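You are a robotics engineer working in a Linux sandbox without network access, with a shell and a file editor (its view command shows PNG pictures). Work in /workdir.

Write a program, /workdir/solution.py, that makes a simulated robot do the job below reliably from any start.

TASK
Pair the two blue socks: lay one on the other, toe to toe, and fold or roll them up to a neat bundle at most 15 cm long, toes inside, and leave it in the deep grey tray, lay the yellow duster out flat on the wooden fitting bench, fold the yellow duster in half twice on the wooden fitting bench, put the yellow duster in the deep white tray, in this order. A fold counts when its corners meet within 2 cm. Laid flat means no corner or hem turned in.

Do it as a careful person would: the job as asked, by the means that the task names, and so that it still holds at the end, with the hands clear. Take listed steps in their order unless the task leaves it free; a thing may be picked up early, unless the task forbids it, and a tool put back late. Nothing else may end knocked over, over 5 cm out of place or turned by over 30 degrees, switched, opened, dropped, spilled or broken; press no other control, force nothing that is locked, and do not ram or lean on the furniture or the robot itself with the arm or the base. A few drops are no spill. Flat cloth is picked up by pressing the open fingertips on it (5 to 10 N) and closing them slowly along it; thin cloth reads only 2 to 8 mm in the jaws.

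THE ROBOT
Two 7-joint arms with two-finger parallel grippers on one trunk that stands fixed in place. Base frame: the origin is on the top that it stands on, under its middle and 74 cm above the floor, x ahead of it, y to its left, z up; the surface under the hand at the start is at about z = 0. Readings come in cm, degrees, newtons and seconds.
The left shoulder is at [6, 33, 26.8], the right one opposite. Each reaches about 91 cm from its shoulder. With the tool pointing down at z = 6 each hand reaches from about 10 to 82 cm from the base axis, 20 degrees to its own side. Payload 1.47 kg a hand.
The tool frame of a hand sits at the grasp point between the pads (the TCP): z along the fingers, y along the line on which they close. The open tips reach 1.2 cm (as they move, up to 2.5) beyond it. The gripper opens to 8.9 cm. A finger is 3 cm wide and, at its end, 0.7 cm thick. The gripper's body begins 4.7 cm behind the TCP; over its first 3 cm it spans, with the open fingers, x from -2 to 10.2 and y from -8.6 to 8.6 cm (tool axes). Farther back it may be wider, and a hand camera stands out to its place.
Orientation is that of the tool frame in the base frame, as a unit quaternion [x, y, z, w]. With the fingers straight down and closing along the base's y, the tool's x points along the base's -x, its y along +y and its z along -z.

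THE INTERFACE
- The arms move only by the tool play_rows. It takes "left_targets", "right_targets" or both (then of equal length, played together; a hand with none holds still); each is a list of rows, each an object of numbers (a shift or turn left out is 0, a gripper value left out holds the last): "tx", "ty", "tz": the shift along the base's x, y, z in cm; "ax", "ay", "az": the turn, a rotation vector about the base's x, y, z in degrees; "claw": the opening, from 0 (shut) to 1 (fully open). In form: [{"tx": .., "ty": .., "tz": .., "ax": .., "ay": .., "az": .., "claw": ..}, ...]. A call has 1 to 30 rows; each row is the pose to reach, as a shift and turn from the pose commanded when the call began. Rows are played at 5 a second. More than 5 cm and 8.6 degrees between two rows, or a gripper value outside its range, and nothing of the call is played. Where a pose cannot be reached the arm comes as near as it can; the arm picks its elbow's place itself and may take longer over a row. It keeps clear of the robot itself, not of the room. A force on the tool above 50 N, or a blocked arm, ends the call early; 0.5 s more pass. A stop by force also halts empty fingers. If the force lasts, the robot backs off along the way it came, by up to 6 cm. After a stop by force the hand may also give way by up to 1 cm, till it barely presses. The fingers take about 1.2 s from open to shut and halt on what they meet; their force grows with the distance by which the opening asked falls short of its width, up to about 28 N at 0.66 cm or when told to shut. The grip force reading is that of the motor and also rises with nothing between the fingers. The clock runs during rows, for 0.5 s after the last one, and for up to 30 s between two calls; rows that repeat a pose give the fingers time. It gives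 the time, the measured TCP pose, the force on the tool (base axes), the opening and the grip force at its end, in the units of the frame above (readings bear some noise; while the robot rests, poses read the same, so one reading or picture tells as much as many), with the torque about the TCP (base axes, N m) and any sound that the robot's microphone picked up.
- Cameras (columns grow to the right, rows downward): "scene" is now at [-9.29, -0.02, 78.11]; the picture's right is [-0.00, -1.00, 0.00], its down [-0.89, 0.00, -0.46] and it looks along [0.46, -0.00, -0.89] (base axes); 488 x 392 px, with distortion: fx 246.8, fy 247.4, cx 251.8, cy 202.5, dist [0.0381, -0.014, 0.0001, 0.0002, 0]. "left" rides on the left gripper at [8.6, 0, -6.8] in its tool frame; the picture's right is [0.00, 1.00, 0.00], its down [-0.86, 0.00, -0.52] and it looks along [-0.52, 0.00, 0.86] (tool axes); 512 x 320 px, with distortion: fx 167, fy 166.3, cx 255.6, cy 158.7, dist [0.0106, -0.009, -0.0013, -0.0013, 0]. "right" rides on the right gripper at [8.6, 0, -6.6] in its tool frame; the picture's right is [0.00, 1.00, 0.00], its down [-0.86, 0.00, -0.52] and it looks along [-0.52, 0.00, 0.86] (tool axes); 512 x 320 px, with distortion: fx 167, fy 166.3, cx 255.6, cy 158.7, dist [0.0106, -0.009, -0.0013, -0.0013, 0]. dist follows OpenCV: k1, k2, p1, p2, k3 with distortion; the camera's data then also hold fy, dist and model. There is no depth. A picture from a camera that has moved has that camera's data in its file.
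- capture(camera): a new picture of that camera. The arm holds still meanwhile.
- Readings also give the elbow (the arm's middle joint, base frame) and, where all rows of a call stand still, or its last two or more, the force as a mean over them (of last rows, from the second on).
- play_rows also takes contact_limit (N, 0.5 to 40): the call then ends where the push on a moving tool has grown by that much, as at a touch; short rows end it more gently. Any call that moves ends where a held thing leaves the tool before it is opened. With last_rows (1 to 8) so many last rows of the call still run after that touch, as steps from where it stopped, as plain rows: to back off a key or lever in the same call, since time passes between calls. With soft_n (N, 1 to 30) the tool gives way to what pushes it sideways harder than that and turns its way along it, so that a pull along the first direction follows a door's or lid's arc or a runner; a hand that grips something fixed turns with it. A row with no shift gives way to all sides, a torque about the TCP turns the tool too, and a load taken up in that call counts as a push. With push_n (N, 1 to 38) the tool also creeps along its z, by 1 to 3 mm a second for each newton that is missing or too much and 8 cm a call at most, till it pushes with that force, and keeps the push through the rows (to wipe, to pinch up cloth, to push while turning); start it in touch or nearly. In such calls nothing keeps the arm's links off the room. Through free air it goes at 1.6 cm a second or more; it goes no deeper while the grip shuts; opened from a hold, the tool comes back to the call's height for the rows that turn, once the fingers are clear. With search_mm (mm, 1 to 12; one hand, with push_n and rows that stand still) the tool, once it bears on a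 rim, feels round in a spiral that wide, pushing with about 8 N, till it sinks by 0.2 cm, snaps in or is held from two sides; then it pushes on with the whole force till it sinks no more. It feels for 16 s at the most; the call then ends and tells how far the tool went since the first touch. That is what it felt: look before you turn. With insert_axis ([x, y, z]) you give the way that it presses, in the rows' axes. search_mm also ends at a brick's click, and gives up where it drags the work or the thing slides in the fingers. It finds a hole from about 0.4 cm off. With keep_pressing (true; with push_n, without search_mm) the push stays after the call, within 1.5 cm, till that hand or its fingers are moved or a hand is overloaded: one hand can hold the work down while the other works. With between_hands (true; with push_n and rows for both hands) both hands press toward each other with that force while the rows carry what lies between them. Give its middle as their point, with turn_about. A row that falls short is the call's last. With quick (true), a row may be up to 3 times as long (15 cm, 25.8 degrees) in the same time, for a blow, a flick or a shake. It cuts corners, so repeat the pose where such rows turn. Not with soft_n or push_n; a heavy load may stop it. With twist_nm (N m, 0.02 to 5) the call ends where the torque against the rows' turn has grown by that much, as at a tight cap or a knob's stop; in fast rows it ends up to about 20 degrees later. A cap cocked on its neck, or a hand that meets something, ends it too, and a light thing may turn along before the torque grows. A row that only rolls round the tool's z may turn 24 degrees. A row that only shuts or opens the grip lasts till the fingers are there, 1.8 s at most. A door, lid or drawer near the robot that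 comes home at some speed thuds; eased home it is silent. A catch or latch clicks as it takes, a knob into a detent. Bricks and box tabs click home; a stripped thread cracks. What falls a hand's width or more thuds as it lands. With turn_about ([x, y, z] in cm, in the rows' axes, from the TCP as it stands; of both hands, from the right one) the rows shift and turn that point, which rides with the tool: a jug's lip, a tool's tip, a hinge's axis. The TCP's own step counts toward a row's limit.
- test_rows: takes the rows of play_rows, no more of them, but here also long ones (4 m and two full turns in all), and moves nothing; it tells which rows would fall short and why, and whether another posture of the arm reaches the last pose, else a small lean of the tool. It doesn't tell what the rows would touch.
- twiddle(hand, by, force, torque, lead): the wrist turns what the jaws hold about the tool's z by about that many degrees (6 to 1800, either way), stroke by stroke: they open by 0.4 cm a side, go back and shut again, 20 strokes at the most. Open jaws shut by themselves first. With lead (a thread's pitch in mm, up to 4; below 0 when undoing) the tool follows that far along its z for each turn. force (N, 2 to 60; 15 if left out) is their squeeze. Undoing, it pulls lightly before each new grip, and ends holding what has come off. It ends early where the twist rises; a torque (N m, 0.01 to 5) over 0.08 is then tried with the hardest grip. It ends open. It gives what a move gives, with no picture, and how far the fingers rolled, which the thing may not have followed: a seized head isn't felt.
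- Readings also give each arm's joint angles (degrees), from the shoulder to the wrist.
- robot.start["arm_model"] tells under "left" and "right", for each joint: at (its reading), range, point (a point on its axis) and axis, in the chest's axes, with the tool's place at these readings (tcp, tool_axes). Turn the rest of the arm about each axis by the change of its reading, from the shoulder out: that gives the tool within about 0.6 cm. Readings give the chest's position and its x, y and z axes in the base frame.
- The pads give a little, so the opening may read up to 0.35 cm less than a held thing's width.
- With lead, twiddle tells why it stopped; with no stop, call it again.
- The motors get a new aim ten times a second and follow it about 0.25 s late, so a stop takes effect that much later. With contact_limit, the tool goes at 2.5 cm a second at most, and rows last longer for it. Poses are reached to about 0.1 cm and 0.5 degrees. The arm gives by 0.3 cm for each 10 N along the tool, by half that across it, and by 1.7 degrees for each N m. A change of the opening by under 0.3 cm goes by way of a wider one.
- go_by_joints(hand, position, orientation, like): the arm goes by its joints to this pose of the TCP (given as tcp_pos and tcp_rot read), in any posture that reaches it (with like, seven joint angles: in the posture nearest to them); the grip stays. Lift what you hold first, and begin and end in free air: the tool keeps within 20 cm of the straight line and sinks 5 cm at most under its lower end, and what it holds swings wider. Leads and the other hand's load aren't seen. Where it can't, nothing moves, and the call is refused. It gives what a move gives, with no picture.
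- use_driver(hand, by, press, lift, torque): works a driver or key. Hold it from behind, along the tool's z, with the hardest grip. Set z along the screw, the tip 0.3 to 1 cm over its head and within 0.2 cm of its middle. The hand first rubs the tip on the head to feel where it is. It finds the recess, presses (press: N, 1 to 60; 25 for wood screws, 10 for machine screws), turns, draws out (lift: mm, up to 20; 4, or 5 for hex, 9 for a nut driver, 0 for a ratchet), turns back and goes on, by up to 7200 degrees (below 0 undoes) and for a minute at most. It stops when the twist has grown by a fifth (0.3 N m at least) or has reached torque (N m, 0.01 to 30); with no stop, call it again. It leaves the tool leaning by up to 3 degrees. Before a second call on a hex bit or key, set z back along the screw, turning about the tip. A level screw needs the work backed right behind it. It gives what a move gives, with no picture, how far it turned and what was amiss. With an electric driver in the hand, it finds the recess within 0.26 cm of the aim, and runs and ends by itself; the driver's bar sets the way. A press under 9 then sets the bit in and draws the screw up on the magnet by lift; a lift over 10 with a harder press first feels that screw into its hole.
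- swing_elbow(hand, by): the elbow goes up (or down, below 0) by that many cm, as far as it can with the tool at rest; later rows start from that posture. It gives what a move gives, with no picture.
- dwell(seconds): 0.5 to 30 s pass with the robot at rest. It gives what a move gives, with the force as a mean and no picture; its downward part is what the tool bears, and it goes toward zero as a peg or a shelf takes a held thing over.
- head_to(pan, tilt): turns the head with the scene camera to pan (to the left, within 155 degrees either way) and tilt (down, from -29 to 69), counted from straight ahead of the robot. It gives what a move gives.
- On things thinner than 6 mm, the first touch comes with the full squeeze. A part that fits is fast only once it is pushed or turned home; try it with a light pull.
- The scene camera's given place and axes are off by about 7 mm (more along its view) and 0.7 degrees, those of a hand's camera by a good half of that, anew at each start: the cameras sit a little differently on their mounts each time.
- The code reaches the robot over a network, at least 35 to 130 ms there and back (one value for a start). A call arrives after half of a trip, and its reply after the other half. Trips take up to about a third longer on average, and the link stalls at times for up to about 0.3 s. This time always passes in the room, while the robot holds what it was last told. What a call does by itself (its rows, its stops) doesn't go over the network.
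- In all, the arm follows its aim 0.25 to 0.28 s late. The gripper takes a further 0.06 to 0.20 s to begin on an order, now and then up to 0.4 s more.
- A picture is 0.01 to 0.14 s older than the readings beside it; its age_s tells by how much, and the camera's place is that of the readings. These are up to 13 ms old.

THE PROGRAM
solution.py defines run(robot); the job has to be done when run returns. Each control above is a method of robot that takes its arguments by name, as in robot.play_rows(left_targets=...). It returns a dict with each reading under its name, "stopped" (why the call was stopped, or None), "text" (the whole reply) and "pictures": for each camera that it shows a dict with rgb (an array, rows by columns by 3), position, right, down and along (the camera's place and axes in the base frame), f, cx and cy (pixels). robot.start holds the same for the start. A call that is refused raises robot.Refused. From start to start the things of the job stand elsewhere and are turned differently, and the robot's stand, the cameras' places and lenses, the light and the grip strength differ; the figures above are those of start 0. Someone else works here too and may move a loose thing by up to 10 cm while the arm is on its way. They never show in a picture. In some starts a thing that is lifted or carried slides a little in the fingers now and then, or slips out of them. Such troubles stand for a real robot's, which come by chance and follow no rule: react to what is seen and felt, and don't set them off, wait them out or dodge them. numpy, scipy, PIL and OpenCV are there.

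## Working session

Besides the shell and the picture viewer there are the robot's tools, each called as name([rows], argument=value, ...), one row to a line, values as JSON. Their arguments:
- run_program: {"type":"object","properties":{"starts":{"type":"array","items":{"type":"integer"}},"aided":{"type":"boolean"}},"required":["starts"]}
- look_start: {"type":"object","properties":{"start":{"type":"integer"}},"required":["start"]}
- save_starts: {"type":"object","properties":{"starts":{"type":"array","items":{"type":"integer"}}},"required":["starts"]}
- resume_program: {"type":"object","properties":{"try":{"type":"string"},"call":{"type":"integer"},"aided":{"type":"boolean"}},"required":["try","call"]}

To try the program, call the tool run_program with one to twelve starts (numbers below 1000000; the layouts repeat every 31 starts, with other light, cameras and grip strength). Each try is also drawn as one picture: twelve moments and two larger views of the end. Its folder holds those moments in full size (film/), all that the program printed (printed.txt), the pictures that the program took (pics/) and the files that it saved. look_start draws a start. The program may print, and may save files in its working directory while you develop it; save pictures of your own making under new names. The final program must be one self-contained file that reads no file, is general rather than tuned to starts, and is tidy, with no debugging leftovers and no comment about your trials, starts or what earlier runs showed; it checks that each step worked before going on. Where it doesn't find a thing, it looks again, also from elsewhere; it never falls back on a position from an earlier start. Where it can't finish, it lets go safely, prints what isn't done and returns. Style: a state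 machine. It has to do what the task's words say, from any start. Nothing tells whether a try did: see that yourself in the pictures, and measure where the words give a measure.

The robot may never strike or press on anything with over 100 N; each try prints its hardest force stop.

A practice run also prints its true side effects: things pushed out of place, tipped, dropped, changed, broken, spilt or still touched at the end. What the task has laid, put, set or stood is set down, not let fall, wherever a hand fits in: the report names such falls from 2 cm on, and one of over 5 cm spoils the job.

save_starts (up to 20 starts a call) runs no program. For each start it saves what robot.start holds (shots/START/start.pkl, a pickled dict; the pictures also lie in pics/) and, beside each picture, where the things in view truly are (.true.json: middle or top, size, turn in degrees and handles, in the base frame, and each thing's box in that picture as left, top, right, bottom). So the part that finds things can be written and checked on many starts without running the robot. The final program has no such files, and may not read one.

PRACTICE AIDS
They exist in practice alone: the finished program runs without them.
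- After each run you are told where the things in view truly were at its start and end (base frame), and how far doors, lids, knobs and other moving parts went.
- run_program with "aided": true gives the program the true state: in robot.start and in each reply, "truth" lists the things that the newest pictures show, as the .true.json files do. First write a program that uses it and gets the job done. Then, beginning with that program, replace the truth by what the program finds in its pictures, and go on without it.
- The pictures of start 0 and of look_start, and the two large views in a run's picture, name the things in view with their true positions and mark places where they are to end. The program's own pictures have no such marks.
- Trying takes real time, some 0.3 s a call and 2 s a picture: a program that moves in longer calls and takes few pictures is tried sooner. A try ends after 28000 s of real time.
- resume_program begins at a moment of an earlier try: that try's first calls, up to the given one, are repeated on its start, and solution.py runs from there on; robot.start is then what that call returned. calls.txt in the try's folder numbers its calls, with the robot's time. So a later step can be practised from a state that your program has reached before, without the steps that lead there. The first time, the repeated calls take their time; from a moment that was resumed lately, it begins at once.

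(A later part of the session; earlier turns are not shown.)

```bash
cd /workdir; cat src/d_plans.py
```

```text
# --------------------------------------------------------------------------------------------
# Plans for the duster
# --------------------------------------------------------------------------------------------

SIDE = 30.0                 # room to allow for the laid-out duster
RUN_UP = 5.0                # how far its hem is dragged when it is laid
HANG = 30.0                 # height at which it is held up
CORNER_JAWS = 4.0           # opening for a pinch at a corner
OVERHANG = 0.5              # how far outside a hem the outer finger starts
SIDE_IN = 1.2               # how far from the hem beside it a corner is pinched
SKEW = 1.15                 # by which the first fold is laid askew, since the outer layer needs more length in the second
SPRING_BACK = 0.7           # by which the first fold falls short when its crease runs along the duster's longer side
SWERVE = np.array([-0.3, 0.5])      # aim of the second fold, onward and toward the hems, when its crease does
GATHER_JAWS, GATHER_PRESS = 8.8, 0.6        # for the ridge by which the folded duster is carried
GATHER_OFF = 1.0            # how far from its middle toward its loose corners that is pinched
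SCOOP_ROOM = 5.2            # how far a hem has to be from a tray to be taken
RIM_ROOM = 0.5              # how far the gripper is to stay from a tray's walls


@dataclass
class Flap:
    """How layers of cloth are taken by their edge and let go again."""
    bite: float             # from the edge to the finger that presses on them
    top: float              # the most that they may stand over the bench
    press: float            # how far they are pressed down
    thickness: float        # in the shut jaws
    short: float = 0.0      # how far short of the edge's place the jaws stop
    height: float = 2.0     # of the fingertips when they let go
    lean: float = 0.0       # of the fingers then, back toward the crease
    jaws: float = 4.0       # the opening that lets go
    sink: float = 0.3       # by which the finger outside them is lower than the place where they were felt

    @property
    def opening(self):
        return self.bite + OVERHANG

    def grip(self, hand, edge, inward, side):
        return unwound(hand, Pose(edge + inward * (self.bite - OVERHANG) / 2, 0.0, heading(inward) + side))


FLAT = Flap(bite=4.5, top=1.0, press=0.3, thickness=0.6, short=4.25, height=1.8, jaws=4.5)
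HALVED = Flap(bite=6.5, top=1.5, press=0.45, thickness=1.1, short=6.6, height=2.4)
TOES = Flap(bite=4.0, top=1.8, press=0.3, thickness=0.6, short=4.0, height=2.0, lean=30.0)
HEELS = Flap(bite=5.5, top=3.0, press=0.35, thickness=1.0, short=3.5, height=3.0, lean=20.0, sink=0.35)
BUNDLE = Flap(bite=8.0, top=4.0, press=0.5, thickness=1.8, height=2.2, sink=0.5)


def corner_grip(corner, toward, turn_side):
    """The pinch at a corner that closes across the hem which leads most nearly toward a heading."""
    hem = max((turned(corner.inward, a) for a in (-45, 45)), key=lambda leg: leg @ toward)
    close = np.sqrt(2) * corner.inward - hem
    return Pose(corner.xy + close * (CORNER_JAWS / 2 - OVERHANG) + hem * SIDE_IN, 0.0, heading(hem * turn_side))


def path_score(room, hand, grip, path):
    """How well one arm can pinch and then follow a path: zero at best."""
    return 3 * min(room.margin(hand, grip, alone=True) - 1.0, 0.0) + room.ease_of({hand: grip}, {hand: path})


def upright_margin(room, hand, xy, axis):
    """The margin for pinching at points with the camera one way or the other along an axis."""
    return np.max([room.margin(hand, unwound(hand, Pose(xy, 0.0, heading(axis * side)))) for side in (-1, 1)], axis=0)


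def carry_margin(room, hand, xy, z, axis):
    """The same for carrying, where the hand may lean at a small cost."""
    leans = [room.leaning(hand, unwound(hand, Pose(xy, z, heading(axis * side)))) for side in (-1, 1)]
    return np.max([np.minimum(margin, 1.0) - norm(lean) / 60 for lean, margin in leans], axis=0)


def pair_score(room, stages):
    """How well both arms can take the poses of a two-handed move. The first poses are pinches."""
    scores = []
    for number, poses in enumerate(stages):
        if number == 0:
            scores += [3 * np.minimum(room.margin(hand, pose), 1.0) - 3 for hand, pose in poses.items()]
        else:
            leans = {hand: room.leaning(hand, pose) for hand, pose in poses.items()}
            scores += [3 * np.minimum(margin, 0.0) - norm(lean) / 30 for lean, margin in leans.values()]
            poses = {hand: replace(pose, lean=leans[hand][0]) for hand, pose in poses.items()}
        scores.append(np.minimum(room.apart(poses) - 3.0, 0.0))
    return np.min(np.broadcast_arrays(*scores), axis=0)


class Sites:
    """Places where both hands can lay the duster out and fold it, with a score for each."""

    def __init__(self, room, keep=500):
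        x, y, angle = (v.ravel() for v in np.meshgrid(np.arange(10.0, 75.0, 2.0), np.arange(-45.0, 60.0, 2.0), np.arange(0.0, 360.0, 7.5)))
        centre, ahead = np.stack([x, y], -1), unit(angle)
        across = left_of(ahead) * np.sign(ahead[:, :1])
        use = (across[:, 1] > 0.45) & (room.free(centre) > SIDE / 2)
        centre, ahead, across = centre[use], ahead[use], across[use]
        rim = [(a, b) for a in np.linspace(-SIDE / 2 - RUN_UP / 2, SIDE / 2, 7) for b in np.linspace(-SIDE / 2, SIDE / 2, 7)]
        clear = np.min([room.free(centre + ahead * a + across * b) for a, b in rim], axis=0)
        use = clear > 1.0
        centre, ahead, across, clear = centre[use], ahead[use], across[use], clear[use]

        def both(margin, along, *z):
            return np.min([margin(room, hand, centre + ahead * along + across * SIGN[hand] * (SIDE / 2 - SIDE_IN), *z, across)
                           for hand in HANDS], axis=0)

        def scoop_room(end):
            first, second = ([room.off_trays(centre + (ahead * along + across * side) * SIDE / 2) for side in (-aside, aside)]
                             for along, aside in ((end, 0.9), (-end / 2, 1.0)))
            return np.minimum(np.min(first, axis=0), np.max(second, axis=0)) - SCOOP_ROOM

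        pinch = [both(upright_margin, end * (SIDE / 2 - 1.5)) for end in (1, -1)]
        reach = [both(carry_margin, end * (SIDE / 2 - 2.0), 1.0) for end in (1, -1)]
        lay = np.minimum(both(carry_margin, -SIDE / 2 - RUN_UP, HANG), reach[0])
        fold = np.maximum(np.min([pinch[0], reach[1], scoop_room(1)], axis=0), np.min([pinch[1], reach[0], scoop_room(-1)], axis=0))
        score = (3 * lay + 3 * np.minimum(fold, 1.0) + np.clip(pinch, -3.0, 2.5).sum(axis=0) / 2
                 + 0.7 * np.minimum(clear, 6.0) + 2 * across[:, 1])
        best = np.concatenate([np.nonzero(way)[0][np.argsort(-score[way])[:keep // 2]] for way in (ahead[:, 0] > 0, ahead[:, 0] <= 0)])
        self.centre, self.ahead, self.across = centre[best], ahead[best], across[best]
        self.score = score[best] - score.max(initial=-np.inf)


@dataclass
class Spread:
    """How to take the duster by two corners and lay it out."""
    grips: dict
    turns: dict
    centre: np.ndarray
    ahead: np.ndarray
    across: np.ndarray
    height: float = HANG    # at which it is carried there

    def held(self, along, z, gap):
        return {hand: Pose(self.centre + self.ahead * along + self.across * SIGN[hand] * gap / 2, z, self.turns[hand]) for hand in HANDS}

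    def hanging(self, gap):
        return self.held(-SIDE / 2 - RUN_UP, HANG, gap)

    def carry(self, grips):
        """The paths from the pinches to where the duster hangs."""
        hem = grips["left"].xy - grips["right"].xy
        gap, swing = norm(hem) - 1.0, wrap(heading(self.across) - heading(hem))
        hang, paths = self.hanging(gap), {hand: [] for hand in HANDS}
        for share, z in ((0.0, 3.0), (0.4, min(self.height, HANG - 5.0)), (0.7, self.height), (1.0, self.height), (1.0, HANG)):
            poses = {hand: grips[hand].toward(hang[hand], share) for hand in HANDS}
            middle = (poses["left"].xy + poses["right"].xy) / 2
            for hand in HANDS:
                paths[hand].append(Pose(middle + unit(heading(hem) + share * swing) * SIGN[hand] * gap / 2, z, poses[hand].turn))
        return paths

    def lay(self, gap):
        """The paths that trail the hanging duster onto the bench."""
        start, end = -SIDE / 2 - RUN_UP, SIDE / 2 - 1.5
        steps = ((start + 3.0, HANG - 4.5), (end - 17.0, 17.0), (end - 3.0, 3.5), (end, 0.9))
        return {hand: [self.held(along, z, gap)[hand] for along, z in steps] for hand in HANDS}

    def ease(self, room):
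        carry, lay, taut = self.carry(self.grips), self.lay(SIDE - 3.0), self.hanging(SIDE - 1.0)
        return room.ease_of(self.grips, {hand: [*carry[hand], taut[hand], *lay[hand]] for hand in HANDS}) - (HANG - self.height) / 10


def spreads(room, sites, corners):
    """The most promising ways to lay the duster out by the corner for each hand, each as its rough
    score, the part of it that does not depend on the arms' reach, and the plan."""
    hem = direction(corners["left"].xy - corners["right"].xy)
    swing = wrap(heading(sites.across) - heading(hem))
    body = np.sign(cross(hem, corners["left"].inward + corners["right"].inward))
    flipped = body * cross(sites.across, sites.ahead) > 0
    for sides in ((-1, -1), (1, -1), (1, 1), (-1, 1)):
        grips = {hand: unwound(hand, corner_grip(corners[hand], -SIGN[hand] * hem, side)) for hand, side in zip(HANDS, sides)}
        pinch = pair_score(room, [grips])
        if pinch < -4:
            continue
        turns = {hand: wrap(heading(sites.across), grips[hand].turn + swing, 180.0) for hand in HANDS}
        ways = Spread(grips, turns, sites.centre, sites.ahead, sites.across)
        hang = ways.hanging(norm(grips["left"].xy - grips["right"].xy) - 1.0)
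        halfway = {hand: replace(grips[hand].toward(hang[hand], 0.4), z=CLEAR) for hand in HANDS}
        merit = (pinch + sites.score + 10 * corners["left"].quality() * corners["right"].quality()
                 - 4.0 * flipped - np.abs(swing) / 90 - norm(hang["left"].xy - grips["left"].xy) / 60)
        score = merit + 2 * pair_score(room, [grips, halfway, hang, ways.held(SIDE / 2 - 1.5, 1.0, SIDE - 2 * SIDE_IN)])
        for i in np.argsort(-score)[:4]:
            yield score[i], merit[i], Spread(grips, {hand: turns[hand][i] for hand in HANDS}, sites.centre[i], sites.ahead[i], sites.across[i])


def plan_spread(room, sites, corners):
    """The best way to lay the duster out by two corners that seem to share a hem; None if there is none."""
    ways = []
    for left, right in permutations([corner for corner in corners if corner.quality() > 0.2], 2):
        hem = left.xy - right.xy
        skew = max(abs(wrap(heading(left.inward) - heading(-hem))), abs(wrap(heading(right.inward) - heading(hem))))
        same_side = cross(hem, left.inward) * cross(hem, right.inward) > 0
        if 19 < norm(hem) < 33 and direction(hem)[1] > 0.1 and same_side and skew < 100:
            ways += spreads(room, sites, {"left": left, "right": right})
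    plans = []
    for _, merit, plan in sorted(ways, key=lambda way: -way[0])[:8]:
        for height in (HANG, 22.0, 15.0):
            ease = replace(plan, height=height).ease(room)
            if ease > -3.5 and merit > -9.0:
                plans.append((merit + 2 * ease, replace(plan, height=height)))
                break
    return best(plans)[1] if plans else None


def fold_path(grip, goal, end_height, end_lean=0.0):
    """The arc along which a pinched hem is carried over to a goal."""
    way = goal - grip.xy
    return [Pose(grip.xy + way * share, max(rise * norm(way), end_height + lift), grip.turn,
                 grip.lean * (1 - share) - direction(way) * end_lean * share)
            for share, rise, lift in ((0.03, 0.0, 1.5), (0.25, 0.28, 0.0), (0.5, 0.38, 0.0), (0.75, 0.28, 0.0), (0.95, 0.0, 2.0), (1.0, 0.0, 0.0))]


@dataclass
class Halving:
    """How both hands carry a hem over, and which way the second fold is to go after that."""
    over: np.ndarray
    second: np.ndarray
    grips: dict
    goals: dict
    targets: dict           # the corners on which the hem is to land
    half: Box


def plan_halving(room, corners):
    """The best way to make the first fold, with its score."""
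    plans = []
    for i, order in product(range(4), (1, -1)):
        sources = dict(zip(HANDS, (corners[i].xy, corners[(i + 1) % 4].xy)[::order]))
        targets = dict(zip(HANDS, (corners[i - 1].xy, corners[(i + 2) % 4].xy)[::order]))
        hem, way = sources["left"] - sources["right"], sum(targets[hand] - sources[hand] for hand in HANDS) / 2
        over, inside = direction(way), {hand: -SIGN[hand] * direction(hem) * SIDE_IN for hand in HANDS}
        if direction(hem)[1] < 0.2:
            continue
        half = Box(sum(targets.values()) / 2 - way / 4, heading(hem), np.array([norm(hem), norm(way) / 2]))
        onward, second = best((plan_flap(room, HALVED, half.centre - along / 2, direction(along), half.centre + along / 2)[0], direction(along))
                              for along in (hem, -hem))
        short = FLAT.short - SPRING_BACK * (norm(hem) > norm(way))
        goals = {hand: targets[hand] + inside[hand] - over * short + second * SKEW for hand in HANDS}
        for sides in product((-90, 90), repeat=2):
            grips = {hand: FLAT.grip(hand, sources[hand] + inside[hand], over, side) for hand, side in zip(HANDS, sides)}
            paths = {hand: fold_path(grips[hand], goals[hand], FLAT.height) for hand in HANDS}
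            rims = min(room.off_rims(grip, FLAT.opening) for grip in grips.values())
            score = pair_score(room, [grips] + [{hand: paths[hand][k] for hand in HANDS} for k in (2, -1)])
            plans.append((score + onward + 10 * min(rims - RIM_ROOM, 0.0), Halving(over, second, grips, goals, targets, half)))
    return best(plans)


def plan_flap(room, flap, edge, inward, place):
    """The best way to carry an edge over to a place: its score, the hand, the grip and the goal."""
    plans, goal = [], place - direction(place - edge) * flap.short
    for hand, side in product(HANDS, (-90, 90)):
        grip = flap.grip(hand, edge, inward, side)
        rims = room.off_rims(replace(grip, lean=inward * 8.0), flap.opening)
        score = path_score(room, hand, grip, fold_path(grip, goal, flap.height, flap.lean)) + 10 * min(rims - RIM_ROOM, 0.0)
        plans.append((score - abs(grip.roll(hand)) / 300, hand, grip, goal))
    return best(plans)


def plan_drag(room, corner):
    """The best way to pull the duster along by a corner, so that it opens and comes to lie where
    both hands reach it: its score, the hand, the pinch and the pose at which the pull ends."""
    ends = Grid((40.0, 10.0), 48.0, 4.0).points.reshape(-1, 2)
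    ends = ends[(room.free(ends) > 5.0) & (norm(ends - corner.xy) > 20.0)]
    length, way = norm(ends - corner.xy), direction(ends - corner.xy)
    tails = ends - 24.0 * way
    leftward = way[:, 1:] > 0
    reach = np.minimum(upright_margin(room, "left", np.where(leftward, ends, tails), way),
                       upright_margin(room, "right", np.where(leftward, tails, ends), way))
    lying = np.min([room.free(ends - way * back) - width for back, width in ((0, 6), (8, 10), (16, 14), (24, 14))], axis=0)
    passing = np.min([room.off_obstacles(ends - way * length[:, None] * share) for share in np.linspace(0, 0.8, 9)], axis=0)
    score = (np.minimum(reach, 4.0) + 0.6 * np.minimum(lying, 0.0) + 0.3 * np.minimum(passing - 12.0, 0.0)
             - 1.5 * (way @ corner.inward) + 2 * np.abs(way[:, 1]) - np.abs(length - 38.0) / 12)
    plans = []
    for hand in HANDS:
        for leg, side in ((45, 1), (45, -1), (-45, 1), (-45, -1)):
            grip = unwound(hand, corner_grip(corner, turned(corner.inward, leg), side))
            end = Pose(ends, 1.0, grip.turn + wrap(heading(-way) - heading(corner.inward)))
            margins = [room.leaning(hand, replace(end, z=z), alone=True)[1] for z in (1.0, CLEAR)]
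            total = score + 8 * (min(room.margin(hand, grip, alone=True), room.off_rims(grip, CORNER_JAWS), 0.5) + np.minimum(np.min(margins, axis=0), 0.5))
            plans.append((total.max() - abs(grip.roll(hand)) / 300, hand, grip, end.at(total.argmax())))
    return best(plans)


# --------------------------------------------------------------------------------------------
# Plans for the socks and the trays
# --------------------------------------------------------------------------------------------

TOE_GRIP = (3.9, 2.7)       # back from the toe and toward the sole: the sock hangs straight from there
TOE_JAWS = 3.0
TOE_SHRINK = 0.6            # by which the pinch leaves a toe shorter
TOES_SHORT = 6.0            # how far short of the cuffs the toes are laid
TOES_ASIDE = 2.0            # and how far toward the heels' side


def hanging_path(grip, rise, place, lay):
    """Peels a sock off the bench along one heading, and lays it down along another with its held end at a place."""
    up = [(1, 4, 5), (9, 12, 15), (22, 25, 30), (32, 37, 45)]
    down = [(35, 37, 45), (35, 35.5, 45), (20, 21.5, 35), (7, 8.5, 25), (0, 1.2, 20)]
    return [Pose(start.xy + unit(way) * along, z, start.turn, unit(way) * lean)
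            for start, way, steps in ((grip, rise, up), (place, lay, down)) for along, z, lean in steps]


@dataclass
class Stack:
    """How one hand lays the upper sock on the lower."""
    hand: str
    grip: Pose
    upper: Sock
    lower: Sock

    def path(self, grip):
        upper, lower = self.upper, self.lower
        place = Pose(lower.on_foot(*TOE_GRIP) + lower.foot * TOE_SHRINK, 0.0, grip.turn + wrap(heading(lower.chord) - heading(upper.chord)))
        return hanging_path(grip, heading(upper.chord), place, heading(lower.chord))

    def cramped(self, room):
        """The socks whose toes lie too near a tray, each with the hand's lean there and the other sock."""
        ends = ((self.lower, 20.0, self.upper), (self.upper, 0.0, self.lower))
        return [(sock, lean, other) for sock, lean, other in ends if toe_room(room, sock, lean) < RIM_ROOM]


def plan_stack(room, socks):
    """The best way to lay one sock on the other."""
    plans = []
    for hand, side, (upper, lower) in product(HANDS, (-90, 90), (socks, socks[::-1])):
        plan = Stack(hand, unwound(hand, Pose(upper.on_foot(*TOE_GRIP), 0.0, heading(upper.chord) + side)), upper, lower)
        score = path_score(room, hand, plan.grip, plan.path(plan.grip)) + min(room.free(lower.shape.outline).min(), 6.0) / 2
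        plans.append((score - abs(plan.grip.roll(hand)) / 300, plan))
    return best(plans)[1]


def plan_lay_out(room, end, inward, sock):
    """The best way to take a sock by an end and lay it out where it lay before: the hand, the pinch and the path."""
    plans = []
    for hand, side in product(HANDS, (-90, 90)):
        grip = unwound(hand, Pose(end + inward * 2.5, 0.0, heading(inward) + side))
        place = Pose(sock.on_foot(*TOE_GRIP), 0.0, grip.turn + wrap(heading(sock.chord) - heading(inward)))
        path = hanging_path(grip, heading(inward), place, heading(sock.chord))
        plans.append((path_score(room, hand, grip, path) + 10 * min(room.off_rims(grip, TOE_JAWS), 0.0), hand, grip, path))
    return best(plans)[1:]


def toe_room(room, sock, lean, shift=np.zeros(2)):
    """How far the gripper is from the trays when it holds a sock's toe on the bench."""
    return room.off_rims(Pose(sock.on_foot(*TOE_GRIP) + shift, 0.0, heading(sock.chord) + 90, sock.chord * lean), TOE_JAWS)


def plan_draw(room, sock, lean, other):
    """The best way to draw a sock along by its cuff till its toe has room: the hand, the pinch and the shift."""
    shifts = (np.arange(2.0, 12.0)[:, None, None] * unit(heading(sock.chord) + np.arange(-30.0, 31.0, 5.0))).reshape(-1, 2)
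    outlines = sock.shape.outline[::5] + shifts[:, None]
    score = (5 * np.minimum(toe_room(room, sock, lean, shifts - 0.5 * direction(shifts)), RIM_ROOM + 0.2) - norm(shifts) / 5
             + np.minimum(room.free(outlines).min(axis=1), 0.5) - np.abs(cross(sock.chord, shifts)) / 3
             + 2 * np.minimum(other.shape.distance(outlines).min(axis=1), 0.8))
    plans = []
    for hand in HANDS:
        xy = sock.cuff - sock.leg * 2.5
        grip = room.within_reach(hand, Pose(xy, 0.0, heading(xy - SHOULDER[hand][:2])))
        total = score + 3 * np.minimum(room.leaning(hand, grip.shifted(shifts, 1.0), alone=True)[1], 0.0) + path_score(room, hand, grip, [grip])
        plans.append((total.max(), hand, grip, shifts[total.argmax()]))
    return best(plans)[1:]


def lay_path(place, inward, hanging):
    """Lowers what hangs from the jaws and draws it back, so that it comes to lie along inward from a place."""
    return [replace(place, xy=place.xy + inward * ahead, z=place.z + up)
            for ahead, up in ((hanging - 1.0, max(hanging + 2.0, 8.0)), (hanging - 1.5, hanging - 1.5), (0.4 * hanging, 0.55 * hanging), (0.0, 0.0))]


def plan_place(room, hand, tray, flap, size, side):
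    """The best way to lay something that is held by an edge square in a tray: its score, the pose
    at which it is let go, and the way that it lies from there. size is its length and width."""
    slack = np.maximum((TRAY_SIDE - size) / 2 - 2.0, 0.0)
    along, across, angle, tilt = (v.ravel() for v in np.meshgrid(*(np.linspace(-1, 1, 5) * most for most in slack),
                                                                 tray.angle + np.arange(4) * 90.0, np.arange(-20.0, 21.0, 5.0)))
    inward, turn = unit(angle), angle + side
    xy = tray.centre + inward * (along + flap.bite - (size[0] + flap.thickness) / 2)[:, None] + left_of(inward) * across[:, None]
    poses = unwound(hand, Pose(xy, flap.height, turn, unit(turn) * tilt[:, None]))
    margin = np.min([room.margin(hand, pose, alone=True) for pose in lay_path(poses, inward, size[0] - flap.bite)], axis=0)
    rims = room.off_rims(poses.shifted(-inward * (flap.jaws - flap.thickness) / 2), flap.jaws)
    score = (3 * np.minimum(margin - 0.5, 0.0) + 5 * np.minimum(rims - RIM_ROOM, 0.0) - np.abs(tilt) / 10 - np.hypot(along, across) / 3
             - np.abs(poses.roll(hand)) / 300)
    return score.max(), poses.at(score.argmax()), inward[score.argmax()]


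def plan_stow(room, flap, edge, inward, size, tray):
    """The best way to take something by an edge to a tray: its score, the hand, the grip and the camera's side."""
    plans = []
    for hand, side in product(HANDS, (-90, 90)):
        grip = flap.grip(hand, edge, inward, side)
        rims = room.off_rims(replace(grip, lean=inward * 12.0), flap.opening)
        score = (path_score(room, hand, grip, [grip.shifted(up=CLEAR)]) + 10 * min(rims - RIM_ROOM, 0.0)
                 + plan_place(room, hand, tray, flap, size, side)[0])
        plans.append((score - abs(grip.roll(hand)) / 300, hand, grip, side))
    return best(plans)


def plan_transfer(room, xy, ridge, tray):
    """The best way to pinch up a ridge along a square's diagonal and to set it down in line with a tray: the hand and its two poses."""
    side, angle, tilt = (v.ravel() for v in np.meshgrid((0.0, 180.0), tray.angle + 45.0 + np.arange(4) * 90.0, np.arange(-20.0, 21.0, 5.0)))
    plans = []
    for hand in HANDS:
        ends = [unwound(hand, Pose(spot, 1.0, way + side, unit(way + side) * tilt[:, None]))
                for spot, way in ((xy, heading(ridge)), (tray.centre + unit(angle) * GATHER_OFF, angle))]
        score = -np.abs(tilt) / 5
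        for poses in ends:
            margin = np.minimum(room.margin(hand, poses, alone=True), room.leaning(hand, poses.shifted(up=CLEAR), alone=True)[1])
            score += (3 * np.minimum(margin - 0.5, 0.0) + 5 * np.minimum(room.off_rims(poses, GATHER_JAWS) - RIM_ROOM, 0.0)
                      - np.abs(poses.roll(hand)) / 300)
        plans.append((score.max(), hand, *(poses.at(score.argmax()) for poses in ends)))
    return best(plans)[1:]


def plan_rest(room, hand, near, z):
    """The pose at a height over the clear place near a point on which a hand can best set cloth down."""
    xy = Grid(near, 60.0, 3.0).points.reshape(-1, 2)
    poses = Pose(xy, 1.0, heading(xy - SHOULDER[hand][:2]))
    margin = np.minimum(room.margin(hand, poses, alone=True), room.leaning(hand, replace(poses, z=z), alone=True)[1])
    return replace(poses.at(np.argmax(np.minimum(room.free(xy), 14.0) + 5 * np.minimum(margin, 0.5) - norm(xy - near) / 10)), z=z)
```

```bash
cd /workdir; cat src/e_job.py src/z_run.py
```

```text
# --------------------------------------------------------------------------------------------
# The job
# --------------------------------------------------------------------------------------------

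PANS = (-70.0, 70.0, 0.0)
COLOUR = {"socks": is_blue, "duster": is_yellow}
BUNDLE_LENGTH = 15.0
FLAT_AREA = 780.0           # the least that the duster covers when nothing of it is turned in
PEEL_INSET, PEEL_PRESS, PEEL_HEIGHT = 2.8, 0.25, 24.0
FRESH_STARTS = 3            # how often a badly folded duster is opened again
ATTEMPTS = {"survey": 3, "draw_sock": 5, "lay_out_sock": 4, "stack_socks": 4, "fold_toes": 3, "fold_heels": 3, "stow_socks": 4,
            "drag_duster": 14, "spread_duster": 12, "fold_in_half": 6, "fold_in_quarter": 6, "stow_duster": 6, "peel_duster": 10}
SETBACKS = 15
STEPS = ("pairing the socks", "folding the socks to a bundle", "leaving the bundle in the grey tray", "laying the duster out flat",
         "folding the duster in half", "folding it in half again", "putting it in the white tray")


class Job:
    """The state machine. Each state returns the next one. The states that act are followed by an
    inspection, which judges from a new picture how far the work has really come."""

    def __init__(self, robot):
        self.arms = Arms(robot)
        self.room = None
        self.inspection = self.survey
        self.done = 0           # how many of the steps have been seen to be done
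        self.flaws = []         # what was left short of what is asked
        self.places = {}        # the box round each cloth where it is expected
        self.shapes = []        # the patches of the cloth that was looked at last
        self.sock_area = self.sock_length = None
        self.stack = None
        self.leg = None         # direction from the socks' heels to their cuffs
        self.sites = self.spread = None
        self.corners = []       # of the duster, to take it by
        self.halving = None
        self.least_score = -3.0     # of a plan for its folds; below that it is laid out elsewhere
        self.folds = []         # the direction in which each of its folds went
        self.areas = []         # that it covered after each attempt to open it
        self.fresh_starts = 0

    # Finding things ---------------------------------------------------------------------------

    def patches(self, view, name, around, half=45.0):
        return [shape for shape in cloth_in(view, COLOUR[name], around, half=half) if self.room.bench.distance(shape.centre) < 3.0]

    def find(self, name):
        """The patches of a cloth, all of it in view of a hand's camera."""
        place = self.places[name]
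        for _ in range(4):
            shapes = self.patches(self.arms.look(replace(place, size=place.size + 5.0)), name, place.centre)
            if not shapes:
                place = self.search(name)
                continue
            outline = np.vstack([shape.outline for shape in shapes])
            place = self.places[name] = Box.around(outline)
            if all(shape.whole for shape in shapes):
                return shapes
            cut = np.vstack([shape.outline[shape.unseen] for shape in shapes])
            place = Box.around(np.vstack([outline, cut + 8.0 * direction(cut - place.centre)]))
        raise Setback(f"no clear view of the {name}")

    def search(self, name, views=()):
        """Roughly where a cloth is: from the head's pictures, else from a hand that goes over the bench."""
        bench = self.room.bench
        if not views:
            self.arms.travel({})
            views = [self.arms.scene(pan) for pan in PANS]
        tiles = (self.arms.look(Box(bench.centre + unit(bench.angle) * along, bench.angle, np.array([30.0, 50.0])))
                 for along in (45.0, -45.0, 15.0, -15.0))
        for group in chain([views], ([tile] for tile in tiles)):
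            outlines = [shape.outline for view in group for shape in self.patches(view, name, bench.centre, 80.0)]
            if outlines:
                return Box.around(np.vstack(outlines))
        raise Setback(f"the {name} cannot be found")

    def find_trays(self, views=()):
        """Looks at the places where the bench has not been seen bare until both trays are found."""
        found, grid = [], Grid(self.room.bench.centre, 80.0, 1.0)
        unseen = Room(self.room.bench).free(grid.points) > 0
        reachable = np.max([self.room.margin(hand, Pose(grid.points, 1.0, heading(grid.points - SHOULDER[hand][:2]),
                                                        direction(grid.points - SHOULDER[hand][:2]) * lean))
                            for hand in HANDS for lean in (-25.0, 0.0, 25.0)], axis=0) > 0
        for _ in range(10):
            for view in views:
                surfaces = Surfaces(view, grid, 0.0)
                unseen &= ~ndimage.binary_opening(surfaces.wood | surfaces.cloth)
            spot = grid.points.reshape(-1, 2)[(ndimage.distance_transform_edt(unseen) * np.where(reachable, 1.0, 0.3)).argmax()]
            views = [self.arms.look(Box(spot, 0.0, np.full(2, TRAY_SIDE)))]
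            unseen &= norm(grid.points - spot) > 3.0
            for whiteness, tray in trays_in(views[0], self.room.bench, spot):
                if norm(tray.centre - spot) < 16.0 and all(norm(tray.centre - known.centre) > 12.0 for _, known in found):
                    found.append((whiteness, tray))
                    unseen &= tray.distance(grid.points) > 1.0
            if len(found) >= 2:
                found.sort(key=lambda entry: entry[0])
                self.room.trays = {"grey": found[0][1], "white": found[-1][1]}
                return
        raise Setback("the trays cannot be found")

    def find_tray(self, name):
        """Looks at a tray again, which someone may have moved."""
        for _ in range(3):
            old = self.room.trays[name]
            view = self.arms.look(replace(old, size=old.size + 4.0))
            trays = [tray for whiteness, tray in trays_in(view, self.room.bench, old.centre)
                     if norm(tray.centre - old.centre) < 14.0 and whiteness * (1 if name == "white" else -1) > -1.0]
            if not trays:
                self.find_trays()
                continue
            tray = self.room.trays[name] = min(trays, key=lambda tray: norm(tray.centre - old.centre))
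            if norm(tray.centre - old.centre) < 3.0:
                return tray
        raise Setback(f"no clear view of the {name} tray")

    def in_tray(self, name):
        return self.find_tray(name).distance(self.shapes[0].outline).max() < 0.8

    # Handling ---------------------------------------------------------------------------------

    def sight(self, name, shape, poses, spots, opening):
        """Brings the hands over poses; returns by how much a close look corrects a spot of the outline for each."""
        self.arms.travel(poses, {hand: opening for hand in poses})
        shifts = {hand: shift_since(shape, self.arms.picture(hand), COLOUR[name], spots[hand]) for hand in poses}
        if any(shift is None for shift in shifts.values()):
            raise Setback(f"the {name} moved")
        return shifts

    def sight_targets(self, poses, spots, opening):
        """The same for the spots on which a fold is to land, which stay as they are if the hands cannot get over them."""
        with suppress(NoWay):
            return self.sight("duster", self.shapes[0], poses, spots, opening)
        return {hand: np.zeros(2) for hand in poses}

    def reach_for(self, name, shape, grips, opening):
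        """Brings the hands over their grips; returns the grips as corrected by a close look."""
        shifts = self.sight(name, shape, grips, {hand: grip.xy for hand, grip in grips.items()}, opening)
        return {hand: grip.shifted(shifts[hand]) for hand, grip in grips.items()}

    def take(self, name, shape, grips, opening, top=1.0, press=PRESS):
        grips = self.reach_for(name, shape, grips, opening)
        self.arms.pinch(grips, top, press)
        return grips

    def take_edge(self, name, flap, hand, grip, inward):
        self.arms.scoop(self.reach_for(name, self.shapes[0], {hand: grip}, flap.opening), inward, flap)

    def trail(self, hand, path):
        """Takes a pinched sock along a hanging path and lets it go."""
        for part, step in ((path[:4], 3.5), (path[4:5], 2.0), (path[5:], 2.5)):
            self.arms.glide({hand: part}, step)
            self.arms.check_hold([hand])
        self.arms.let_go([hand], TOE_JAWS)

    def fold_over(self, name, flap, inward, hand, grip, goal):
        """Carries the layers at an edge over to a goal."""
        self.take_edge(name, flap, hand, grip, inward)
        self.arms.glide({hand: fold_path(self.arms.pose(hand), goal, flap.height, flap.lean)}, 2.0)
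        self.arms.check_hold([hand])
        self.release(hand, flap, inward)

    def release(self, hand, flap, inward):
        self.arms.open_from(hand, inward if flap.lean > 10 else -inward, flap.jaws)
        pose = self.arms.pose(hand)
        back = -pose.axes()[2] * 4.0
        self.arms.glide({hand: [pose.shifted(back[:2], back[2]), replace(pose.shifted(back[:2], 9.0), lean=np.zeros(2))]}, 2.0)

    def stow(self, name, flap, inward, tray_name):
        """Takes a folded cloth by an edge and lays it in a tray; returns the angle by which it was turned."""
        size, tray = self.shapes[0].extent(inward), self.room.trays[tray_name]
        hanging = size[0] - flap.bite
        _, hand, grip, side = plan_stow(self.room, flap, self.shapes[0].end(-inward), inward, size, tray)
        self.take_edge(name, flap, hand, grip, inward)
        upright = replace(self.arms.pose(hand), lean=np.zeros(2))
        self.arms.glide({hand: [upright.shifted(inward * 0.2 * up, up) for up in (2.0, max(hanging + 3.0, CLEAR))]}, 1.5)
        for _ in range(3):
            _, place, lying = plan_place(self.room, hand, tray, flap, size, side)
            path = lay_path(place, lying, hanging)
            self.arms.travel({hand: replace(path[0], z=hanging + TRAY_HEIGHT + 4.0)})
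            self.arms.check_hold([hand])
            if not tray_gone(self.arms.picture(hand), tray):
                self.places[name] = tray
                self.arms.glide({hand: path}, 1.2)
                self.arms.open_from(hand, lying, flap.jaws)
                self.arms.glide({hand: [self.arms.pose(hand).shifted(up=up) for up in (4.0, 10.0)]}, 2.0)
                return heading(lying) - heading(inward)
            tray = self.find_tray(tray_name)
        raise Setback(f"the {tray_name} tray is not where it was seen")

    def put_down(self):
        """Sets whatever the hands hold down on the bench, and lets go."""
        shut = [hand for hand in HANDS if self.arms.holds(hand)]
        holding = [hand for hand in shut if self.arms.width(hand) > EMPTY]
        with suppress(Setback):
            if len(holding) == 1 and self.arms.pose(holding[0]).z > CLEAR:
                pose = self.arms.pose(holding[0])
                self.arms.travel({holding[0]: plan_rest(self.room, holding[0], pose.xy, pose.z)})
        with suppress(Setback):
            if holding:
                self.arms.feel({hand: self.room.within_reach(hand, replace(self.arms.pose(hand), z=1.5)) for hand in holding}, 0.5, 4.0)
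        with suppress(Setback):
            if shut:
                self.arms.let_go(shut, 4.5)

    # States: the survey and the socks ---------------------------------------------------------

    def survey(self):
        views = [self.arms.scene(pan) for pan in PANS]
        bench = bench_in(views)
        if bench is None:
            raise Setback("the bench cannot be found")
        self.room = self.arms.room = Room(bench)
        for view in views:
            view.balance(bench)
        self.arms.travel({})
        self.places = {name: self.search(name, views) for name in COLOUR}
        self.find_trays(views)
        return self.inspect_socks

    def inspect_socks(self):
        self.inspection = self.inspect_socks
        self.shapes = self.find("socks")
        singles = (self.shapes if len(self.shapes) > 1 else self.shapes[0].cut_at_notches())[:2]
        area, length = sum(shape.area for shape in self.shapes), self.shapes[0].box.size[0]
        if self.stack is None:
            self.sock_area, self.sock_length = area / 2, max(single.box.size[0] for single in singles)
        if len(self.shapes) > 1 or area > 1.25 * self.sock_area or length > self.sock_length + 3.0:
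            self.done = 0
            if len(singles) < 2 or any(single.area < 0.8 * self.sock_area or single.box.size[0] < 0.85 * self.sock_length for single in singles):
                return self.lay_out_sock
            self.stack = plan_stack(self.room, [Sock(single) for single in singles])
            return self.draw_sock if self.stack.cramped(self.room) else self.stack_socks
        self.done = 1
        if length > 0.8 * self.sock_length:
            return self.fold_toes
        stowed = length < TRAY_SIDE and self.in_tray("grey")
        if length > BUNDLE_LENGTH + 2.0 and not stowed:
            return self.fold_heels
        self.done = 2
        if not stowed:
            return self.stow_socks
        if length > BUNDLE_LENGTH + 0.5:
            self.flaws.append(f"the socks' bundle is {length:.0f} cm long")
        self.done = 3
        return self.inspect_duster

    def draw_sock(self):
        """Draws a sock's toe away from a tray, so that the hand fits in."""
        sock, lean, other = self.stack.cramped(self.room)[0]
        hand, grip, shift = plan_draw(self.room, sock, lean, other)
        grip = self.take("socks", sock.shape, {hand: grip}, TOE_JAWS)[hand]
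        self.arms.glide({hand: [grip.shifted(up=1.5), grip.shifted(shift, 1.5), grip.shifted(shift, 0.8)]}, 1.2)
        self.arms.let_go([hand], TOE_JAWS + 1.0)
        return self.inspect_socks

    def lay_out_sock(self):
        """Takes a sock that lies crumpled or askew by its farthest end, and lays it out beside the other again."""
        if self.stack is None:
            raise Setback("the two socks cannot be told apart")
        distance = self.stack.lower.shape.distance
        shape = max(self.shapes, key=lambda shape: distance(shape.outline).max())
        end = shape.outline[distance(shape.outline).argmax()]
        inward = direction(shape.points[norm(shape.points - end) < 7.0].mean(axis=0) - end)
        hand, grip, path = plan_lay_out(self.room, end, inward, self.stack.upper)
        self.take("socks", shape, {hand: grip}, TOE_JAWS, 2.5)
        self.places["socks"] = Box.around(np.vstack([self.stack.upper.shape.outline, self.stack.lower.shape.outline]))
        self.trail(hand, path)
        return self.inspect_socks

    def stack_socks(self):
        plan = self.stack
        grip = self.take("socks", plan.upper.shape, {plan.hand: plan.grip}, TOE_JAWS)[plan.hand]
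        self.leg = plan.lower.leg
        self.trail(plan.hand, plan.path(grip))
        self.places["socks"] = plan.lower.shape.box
        return self.inspect_socks

    def fold_toes(self):
        pair = Sock(self.shapes[0], self.leg)
        self.leg = pair.leg
        place = pair.cuff - pair.leg * TOES_SHORT + left_of(pair.leg) * pair.heel_side * TOES_ASIDE
        inward = direction(place - pair.toe)
        self.fold_over("socks", TOES, inward, *plan_flap(self.room, TOES, pair.toe, inward, place)[1:])
        self.places["socks"] = Box((pair.bend + pair.cuff) / 2, heading(pair.leg), np.array([24.0, 12.0]))
        return self.inspect_socks

    def fold_heels(self):
        shape = self.shapes[0]
        leg = self.leg = unit(wrap(shape.box.angle, heading(self.leg), 180.0))
        self.fold_over("socks", HEELS, leg, *plan_flap(self.room, HEELS, shape.end(-leg), leg, shape.end(leg))[1:])
        return self.inspect_socks

    def stow_socks(self):
        self.leg = turned(self.leg, self.stow("socks", BUNDLE, self.leg, "grey"))
        return self.inspect_socks

    # States: the duster -----------------------------------------------------------------------

    def inspect_duster(self):
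        self.inspection = self.inspect_duster
        self.shapes = self.find("duster")
        shape = self.shapes[0]
        self.corners = square_corners(shape)
        if self.corners and shape.area > FLAT_AREA and shape.box.size[1] > 0.9 * shape.box.size[0]:
            self.done, self.folds, self.areas = 4, [], []
            score, self.halving = plan_halving(self.room, self.corners)
            if score > self.least_score:
                return self.fold_in_half
            self.least_score -= 3.0
        stowed = shape.area < TRAY_SIDE ** 2 and self.in_tray("white") if len(self.folds) == 2 else False
        if len(self.folds) == 2 and self.fold_counts(shape, 1):
            self.folds.pop()
        if self.folds and (self.fold_counts(shape, len(self.folds)) or self.accept(shape)):
            self.done = 4 + len(self.folds) + stowed
            return None if stowed else self.stow_duster if len(self.folds) == 2 else self.fold_in_quarter
        self.done = 3
        self.corners = shape.corners()
        self.areas.append(shape.area)
        stuck = len(self.areas) > 2 and max(self.areas[-2:]) < 1.08 * self.areas[-3]
        if self.folds or stuck or self.room.trays["white"].distance(shape.centre) < 0:
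            return self.peel_duster
        self.sites = self.sites or Sites(self.room)
        self.spread = plan_spread(self.room, self.sites, self.corners)
        return self.spread_duster if self.spread else self.drag_duster

    def fold_counts(self, shape, folds):
        """Whether the duster's outline is that of so many good folds."""
        over = unit(wrap(shape.box.angle, heading(self.folds[0]), 90.0))
        expected = self.halving.half.size[::-1] / [1, folds] + [0.5, 0.7 * folds]
        return np.abs(shape.extent(over) - expected).max() < 1.3 and shape.area > 0.88 * shape.box.size.prod()

    def accept(self, shape):
        """When no fresh start is left, a fold that is out is noted and kept."""
        if self.fresh_starts < FRESH_STARTS or shape.area > 2.6 * self.halving.half.size.prod() / 2 ** len(self.folds):
            return False
        self.flaws.append("the duster's corners may be more than 2 cm apart")
        return True

    def peel_duster(self):
        """Opens a doubled duster: lifts its top layer alone, from a little inside a corner."""
        shape = self.shapes[0]
        corners = [corner for corner in self.corners if all((corner.xy - shape.centre) @ over > 0 for over in self.folds)] or self.corners
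        self.fresh_starts += bool(self.folds)
        self.folds, self.areas = [], []
        self.pull([replace(corner, xy=corner.xy + corner.inward * PEEL_INSET) for corner in corners], 4.0, PEEL_PRESS, PEEL_HEIGHT)
        return self.inspect_duster

    def drag_duster(self):
        """Pulls the duster along by a corner, which opens it and shows its other corners."""
        self.pull(self.corners, 2.0, PRESS, 6.0)
        return self.inspect_duster

    def pull(self, corners, top, press, height):
        plans = [(plan_drag(self.room, corner), corner) for corner in corners]
        _, hand, grip, end = best((score + 8 * corner.quality() - 8 * (corner.quality() < 0.02), *plan) for (score, *plan), corner in plans)
        grip = self.take("duster", self.shapes[0], {hand: grip}, CORNER_JAWS, top, press)[hand]
        length, way = norm(end.xy - grip.xy), direction(end.xy - grip.xy)
        self.places["duster"] = Box(end.xy - 14.0 * way, heading(way), np.array([34.0, 26.0]))
        pull = [replace(end, xy=grip.xy + way * along, z=height) for along in (10.0, max(length - 0.8 * height, 11.0))]
        self.arms.glide({hand: [grip.shifted(up=height / 2), *pull, end]}, 3.5)
        self.arms.let_go([hand], CORNER_JAWS + 0.5)

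    def spread_duster(self):
        """Holds the duster up by two corners, draws its hem taut and trails it onto the bench."""
        plan = self.spread
        grips = self.take("duster", self.shapes[0], plan.grips, CORNER_JAWS, 1.5)
        self.places["duster"] = Box(plan.centre, heading(plan.ahead), np.full(2, SIDE))
        self.arms.glide(plan.carry(grips), 3.5)
        self.arms.check_hold(HANDS)
        self.arms.feel({hand: self.room.within_reach(hand, pose) for hand, pose in plan.hanging(SIDE + 4.0).items()}, 0.2, 2.5)
        gap = norm(self.arms.pose("left").xy - self.arms.pose("right").xy) - 0.4
        self.arms.glide({hand: [pose] for hand, pose in plan.hanging(gap).items()}, 2.5)
        self.arms.glide(plan.lay(gap), 2.5)
        self.arms.let_go(HANDS, CORNER_JAWS + 0.5)
        return self.inspect_duster

    def fold_in_half(self):
        shape, plan = self.shapes[0], self.halving
        above = {hand: replace(grip, xy=plan.goals[hand]) for hand, grip in plan.grips.items()}
        shifts = self.sight_targets(above, plan.targets, FLAT.opening)
        self.arms.scoop(self.reach_for("duster", shape, plan.grips, FLAT.opening), plan.over, FLAT)
        self.folds, self.places["duster"] = [plan.over], plan.half
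        paths = {hand: fold_path(self.arms.pose(hand), plan.goals[hand] + shifts[hand], FLAT.height) for hand in HANDS}
        slack = {hand: -0.3 * SIGN[hand] * unit(plan.half.angle) for hand in HANDS}
        self.arms.glide({hand: [pose.shifted(slack[hand]) for pose in path[:-1]] + path[-1:] for hand, path in paths.items()}, 2.5)
        self.arms.let_go(HANDS, FLAT.jaws)
        return self.inspect_duster

    def fold_in_quarter(self):
        shape, (hem, depth) = self.shapes[0], self.halving.half.size
        over = unit(wrap(shape.box.angle, heading(self.halving.second), 180.0))
        hems = unit(wrap(shape.box.angle, heading(self.folds[0]), 90.0))
        edge, place = shape.end(-over) - hems, shape.end(over) - hems
        _, hand, grip, goal = plan_flap(self.room, HALVED, edge, over, place + SWERVE @ [over, hems] * (2 * depth > hem))
        shift = self.sight_targets({hand: replace(grip, xy=place - 3.0 * over)}, {hand: place}, HALVED.opening)[hand]
        self.folds = [hems, over]
        self.fold_over("duster", HALVED, over, hand, grip, goal + over * (shift @ over))
        self.places["duster"] = Box(shape.centre + 7.0 * over, shape.box.angle, np.full(2, SIDE / 2))
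        return self.inspect_duster

    def stow_duster(self):
        """Gathers a ridge along the diagonal to the loose corners, carries the duster by that, and draws it flat again in the tray."""
        shape, tray = self.shapes[0], self.room.trays["white"]
        ridge = unit(wrap(shape.box.angle + 45.0, heading(sum(self.folds)), 90.0))
        hand, grip, place = plan_transfer(self.room, shape.box.centre + ridge * GATHER_OFF, ridge, tray)
        self.take("duster", shape, {hand: grip}, GATHER_JAWS, 3.0, GATHER_PRESS)
        pinch = self.arms.pose(hand)
        self.arms.glide({hand: [pinch.shifted(up=up) for up in (2.0, CLEAR + 2.0)]}, 1.5)
        for _ in range(3):
            self.arms.travel({hand: replace(place, z=CLEAR + 2.0)})
            self.arms.check_hold([hand])
            if not tray_gone(self.arms.picture(hand), tray):
                self.places["duster"] = tray
                self.folds = [turned(over, place.turn - grip.turn) for over in self.folds]
                self.arms.glide({hand: [replace(place, z=TRAY_HEIGHT + 2.0)]}, 2.0)
                self.arms.feel({hand: replace(place, z=pinch.z + TRAY_FLOOR)}, 0.4, 12.0)
                self.arms.set_jaws({hand: self.arms.pose(hand)}, GATHER_JAWS)
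                self.arms.glide({hand: [replace(place, z=z) for z in (4.0, CLEAR)]}, 2.0)
                return self.inspect_duster
            old, tray = tray, self.find_tray("white")
            place = replace(place.shifted(tray.centre - old.centre), turn=place.turn + wrap(tray.angle - old.angle, 0.0, 90.0))
        raise Setback("the white tray is not where it was seen")


def run(robot):
    job = Job(robot)
    state, attempts, setbacks = job.survey, Counter(), []
    while state:
        name = state.__name__
        attempts[name] += 1
        if attempts[name] > ATTEMPTS.get(name, np.inf) or len(setbacks) > SETBACKS:
            print(f"Giving up at {name}." + (f" Last setback: {setbacks[-1]}." if setbacks else ""))
            break
        try:
            state = state()
            job.arms.leeway = 0.0
        except (Setback, ValueError) as setback:
            setbacks.append(setback)
            if isinstance(setback, NoWay) and state == job.inspection:
                job.arms.leeway = min(job.arms.leeway + 1.0, 3.0)
            job.put_down()
            state = job.inspection
    undone = [*STEPS[job.done:], *dict.fromkeys(job.flaws)]
    print("Not done: " + "; ".join(undone) + "." if undone else "The job is done.")
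```

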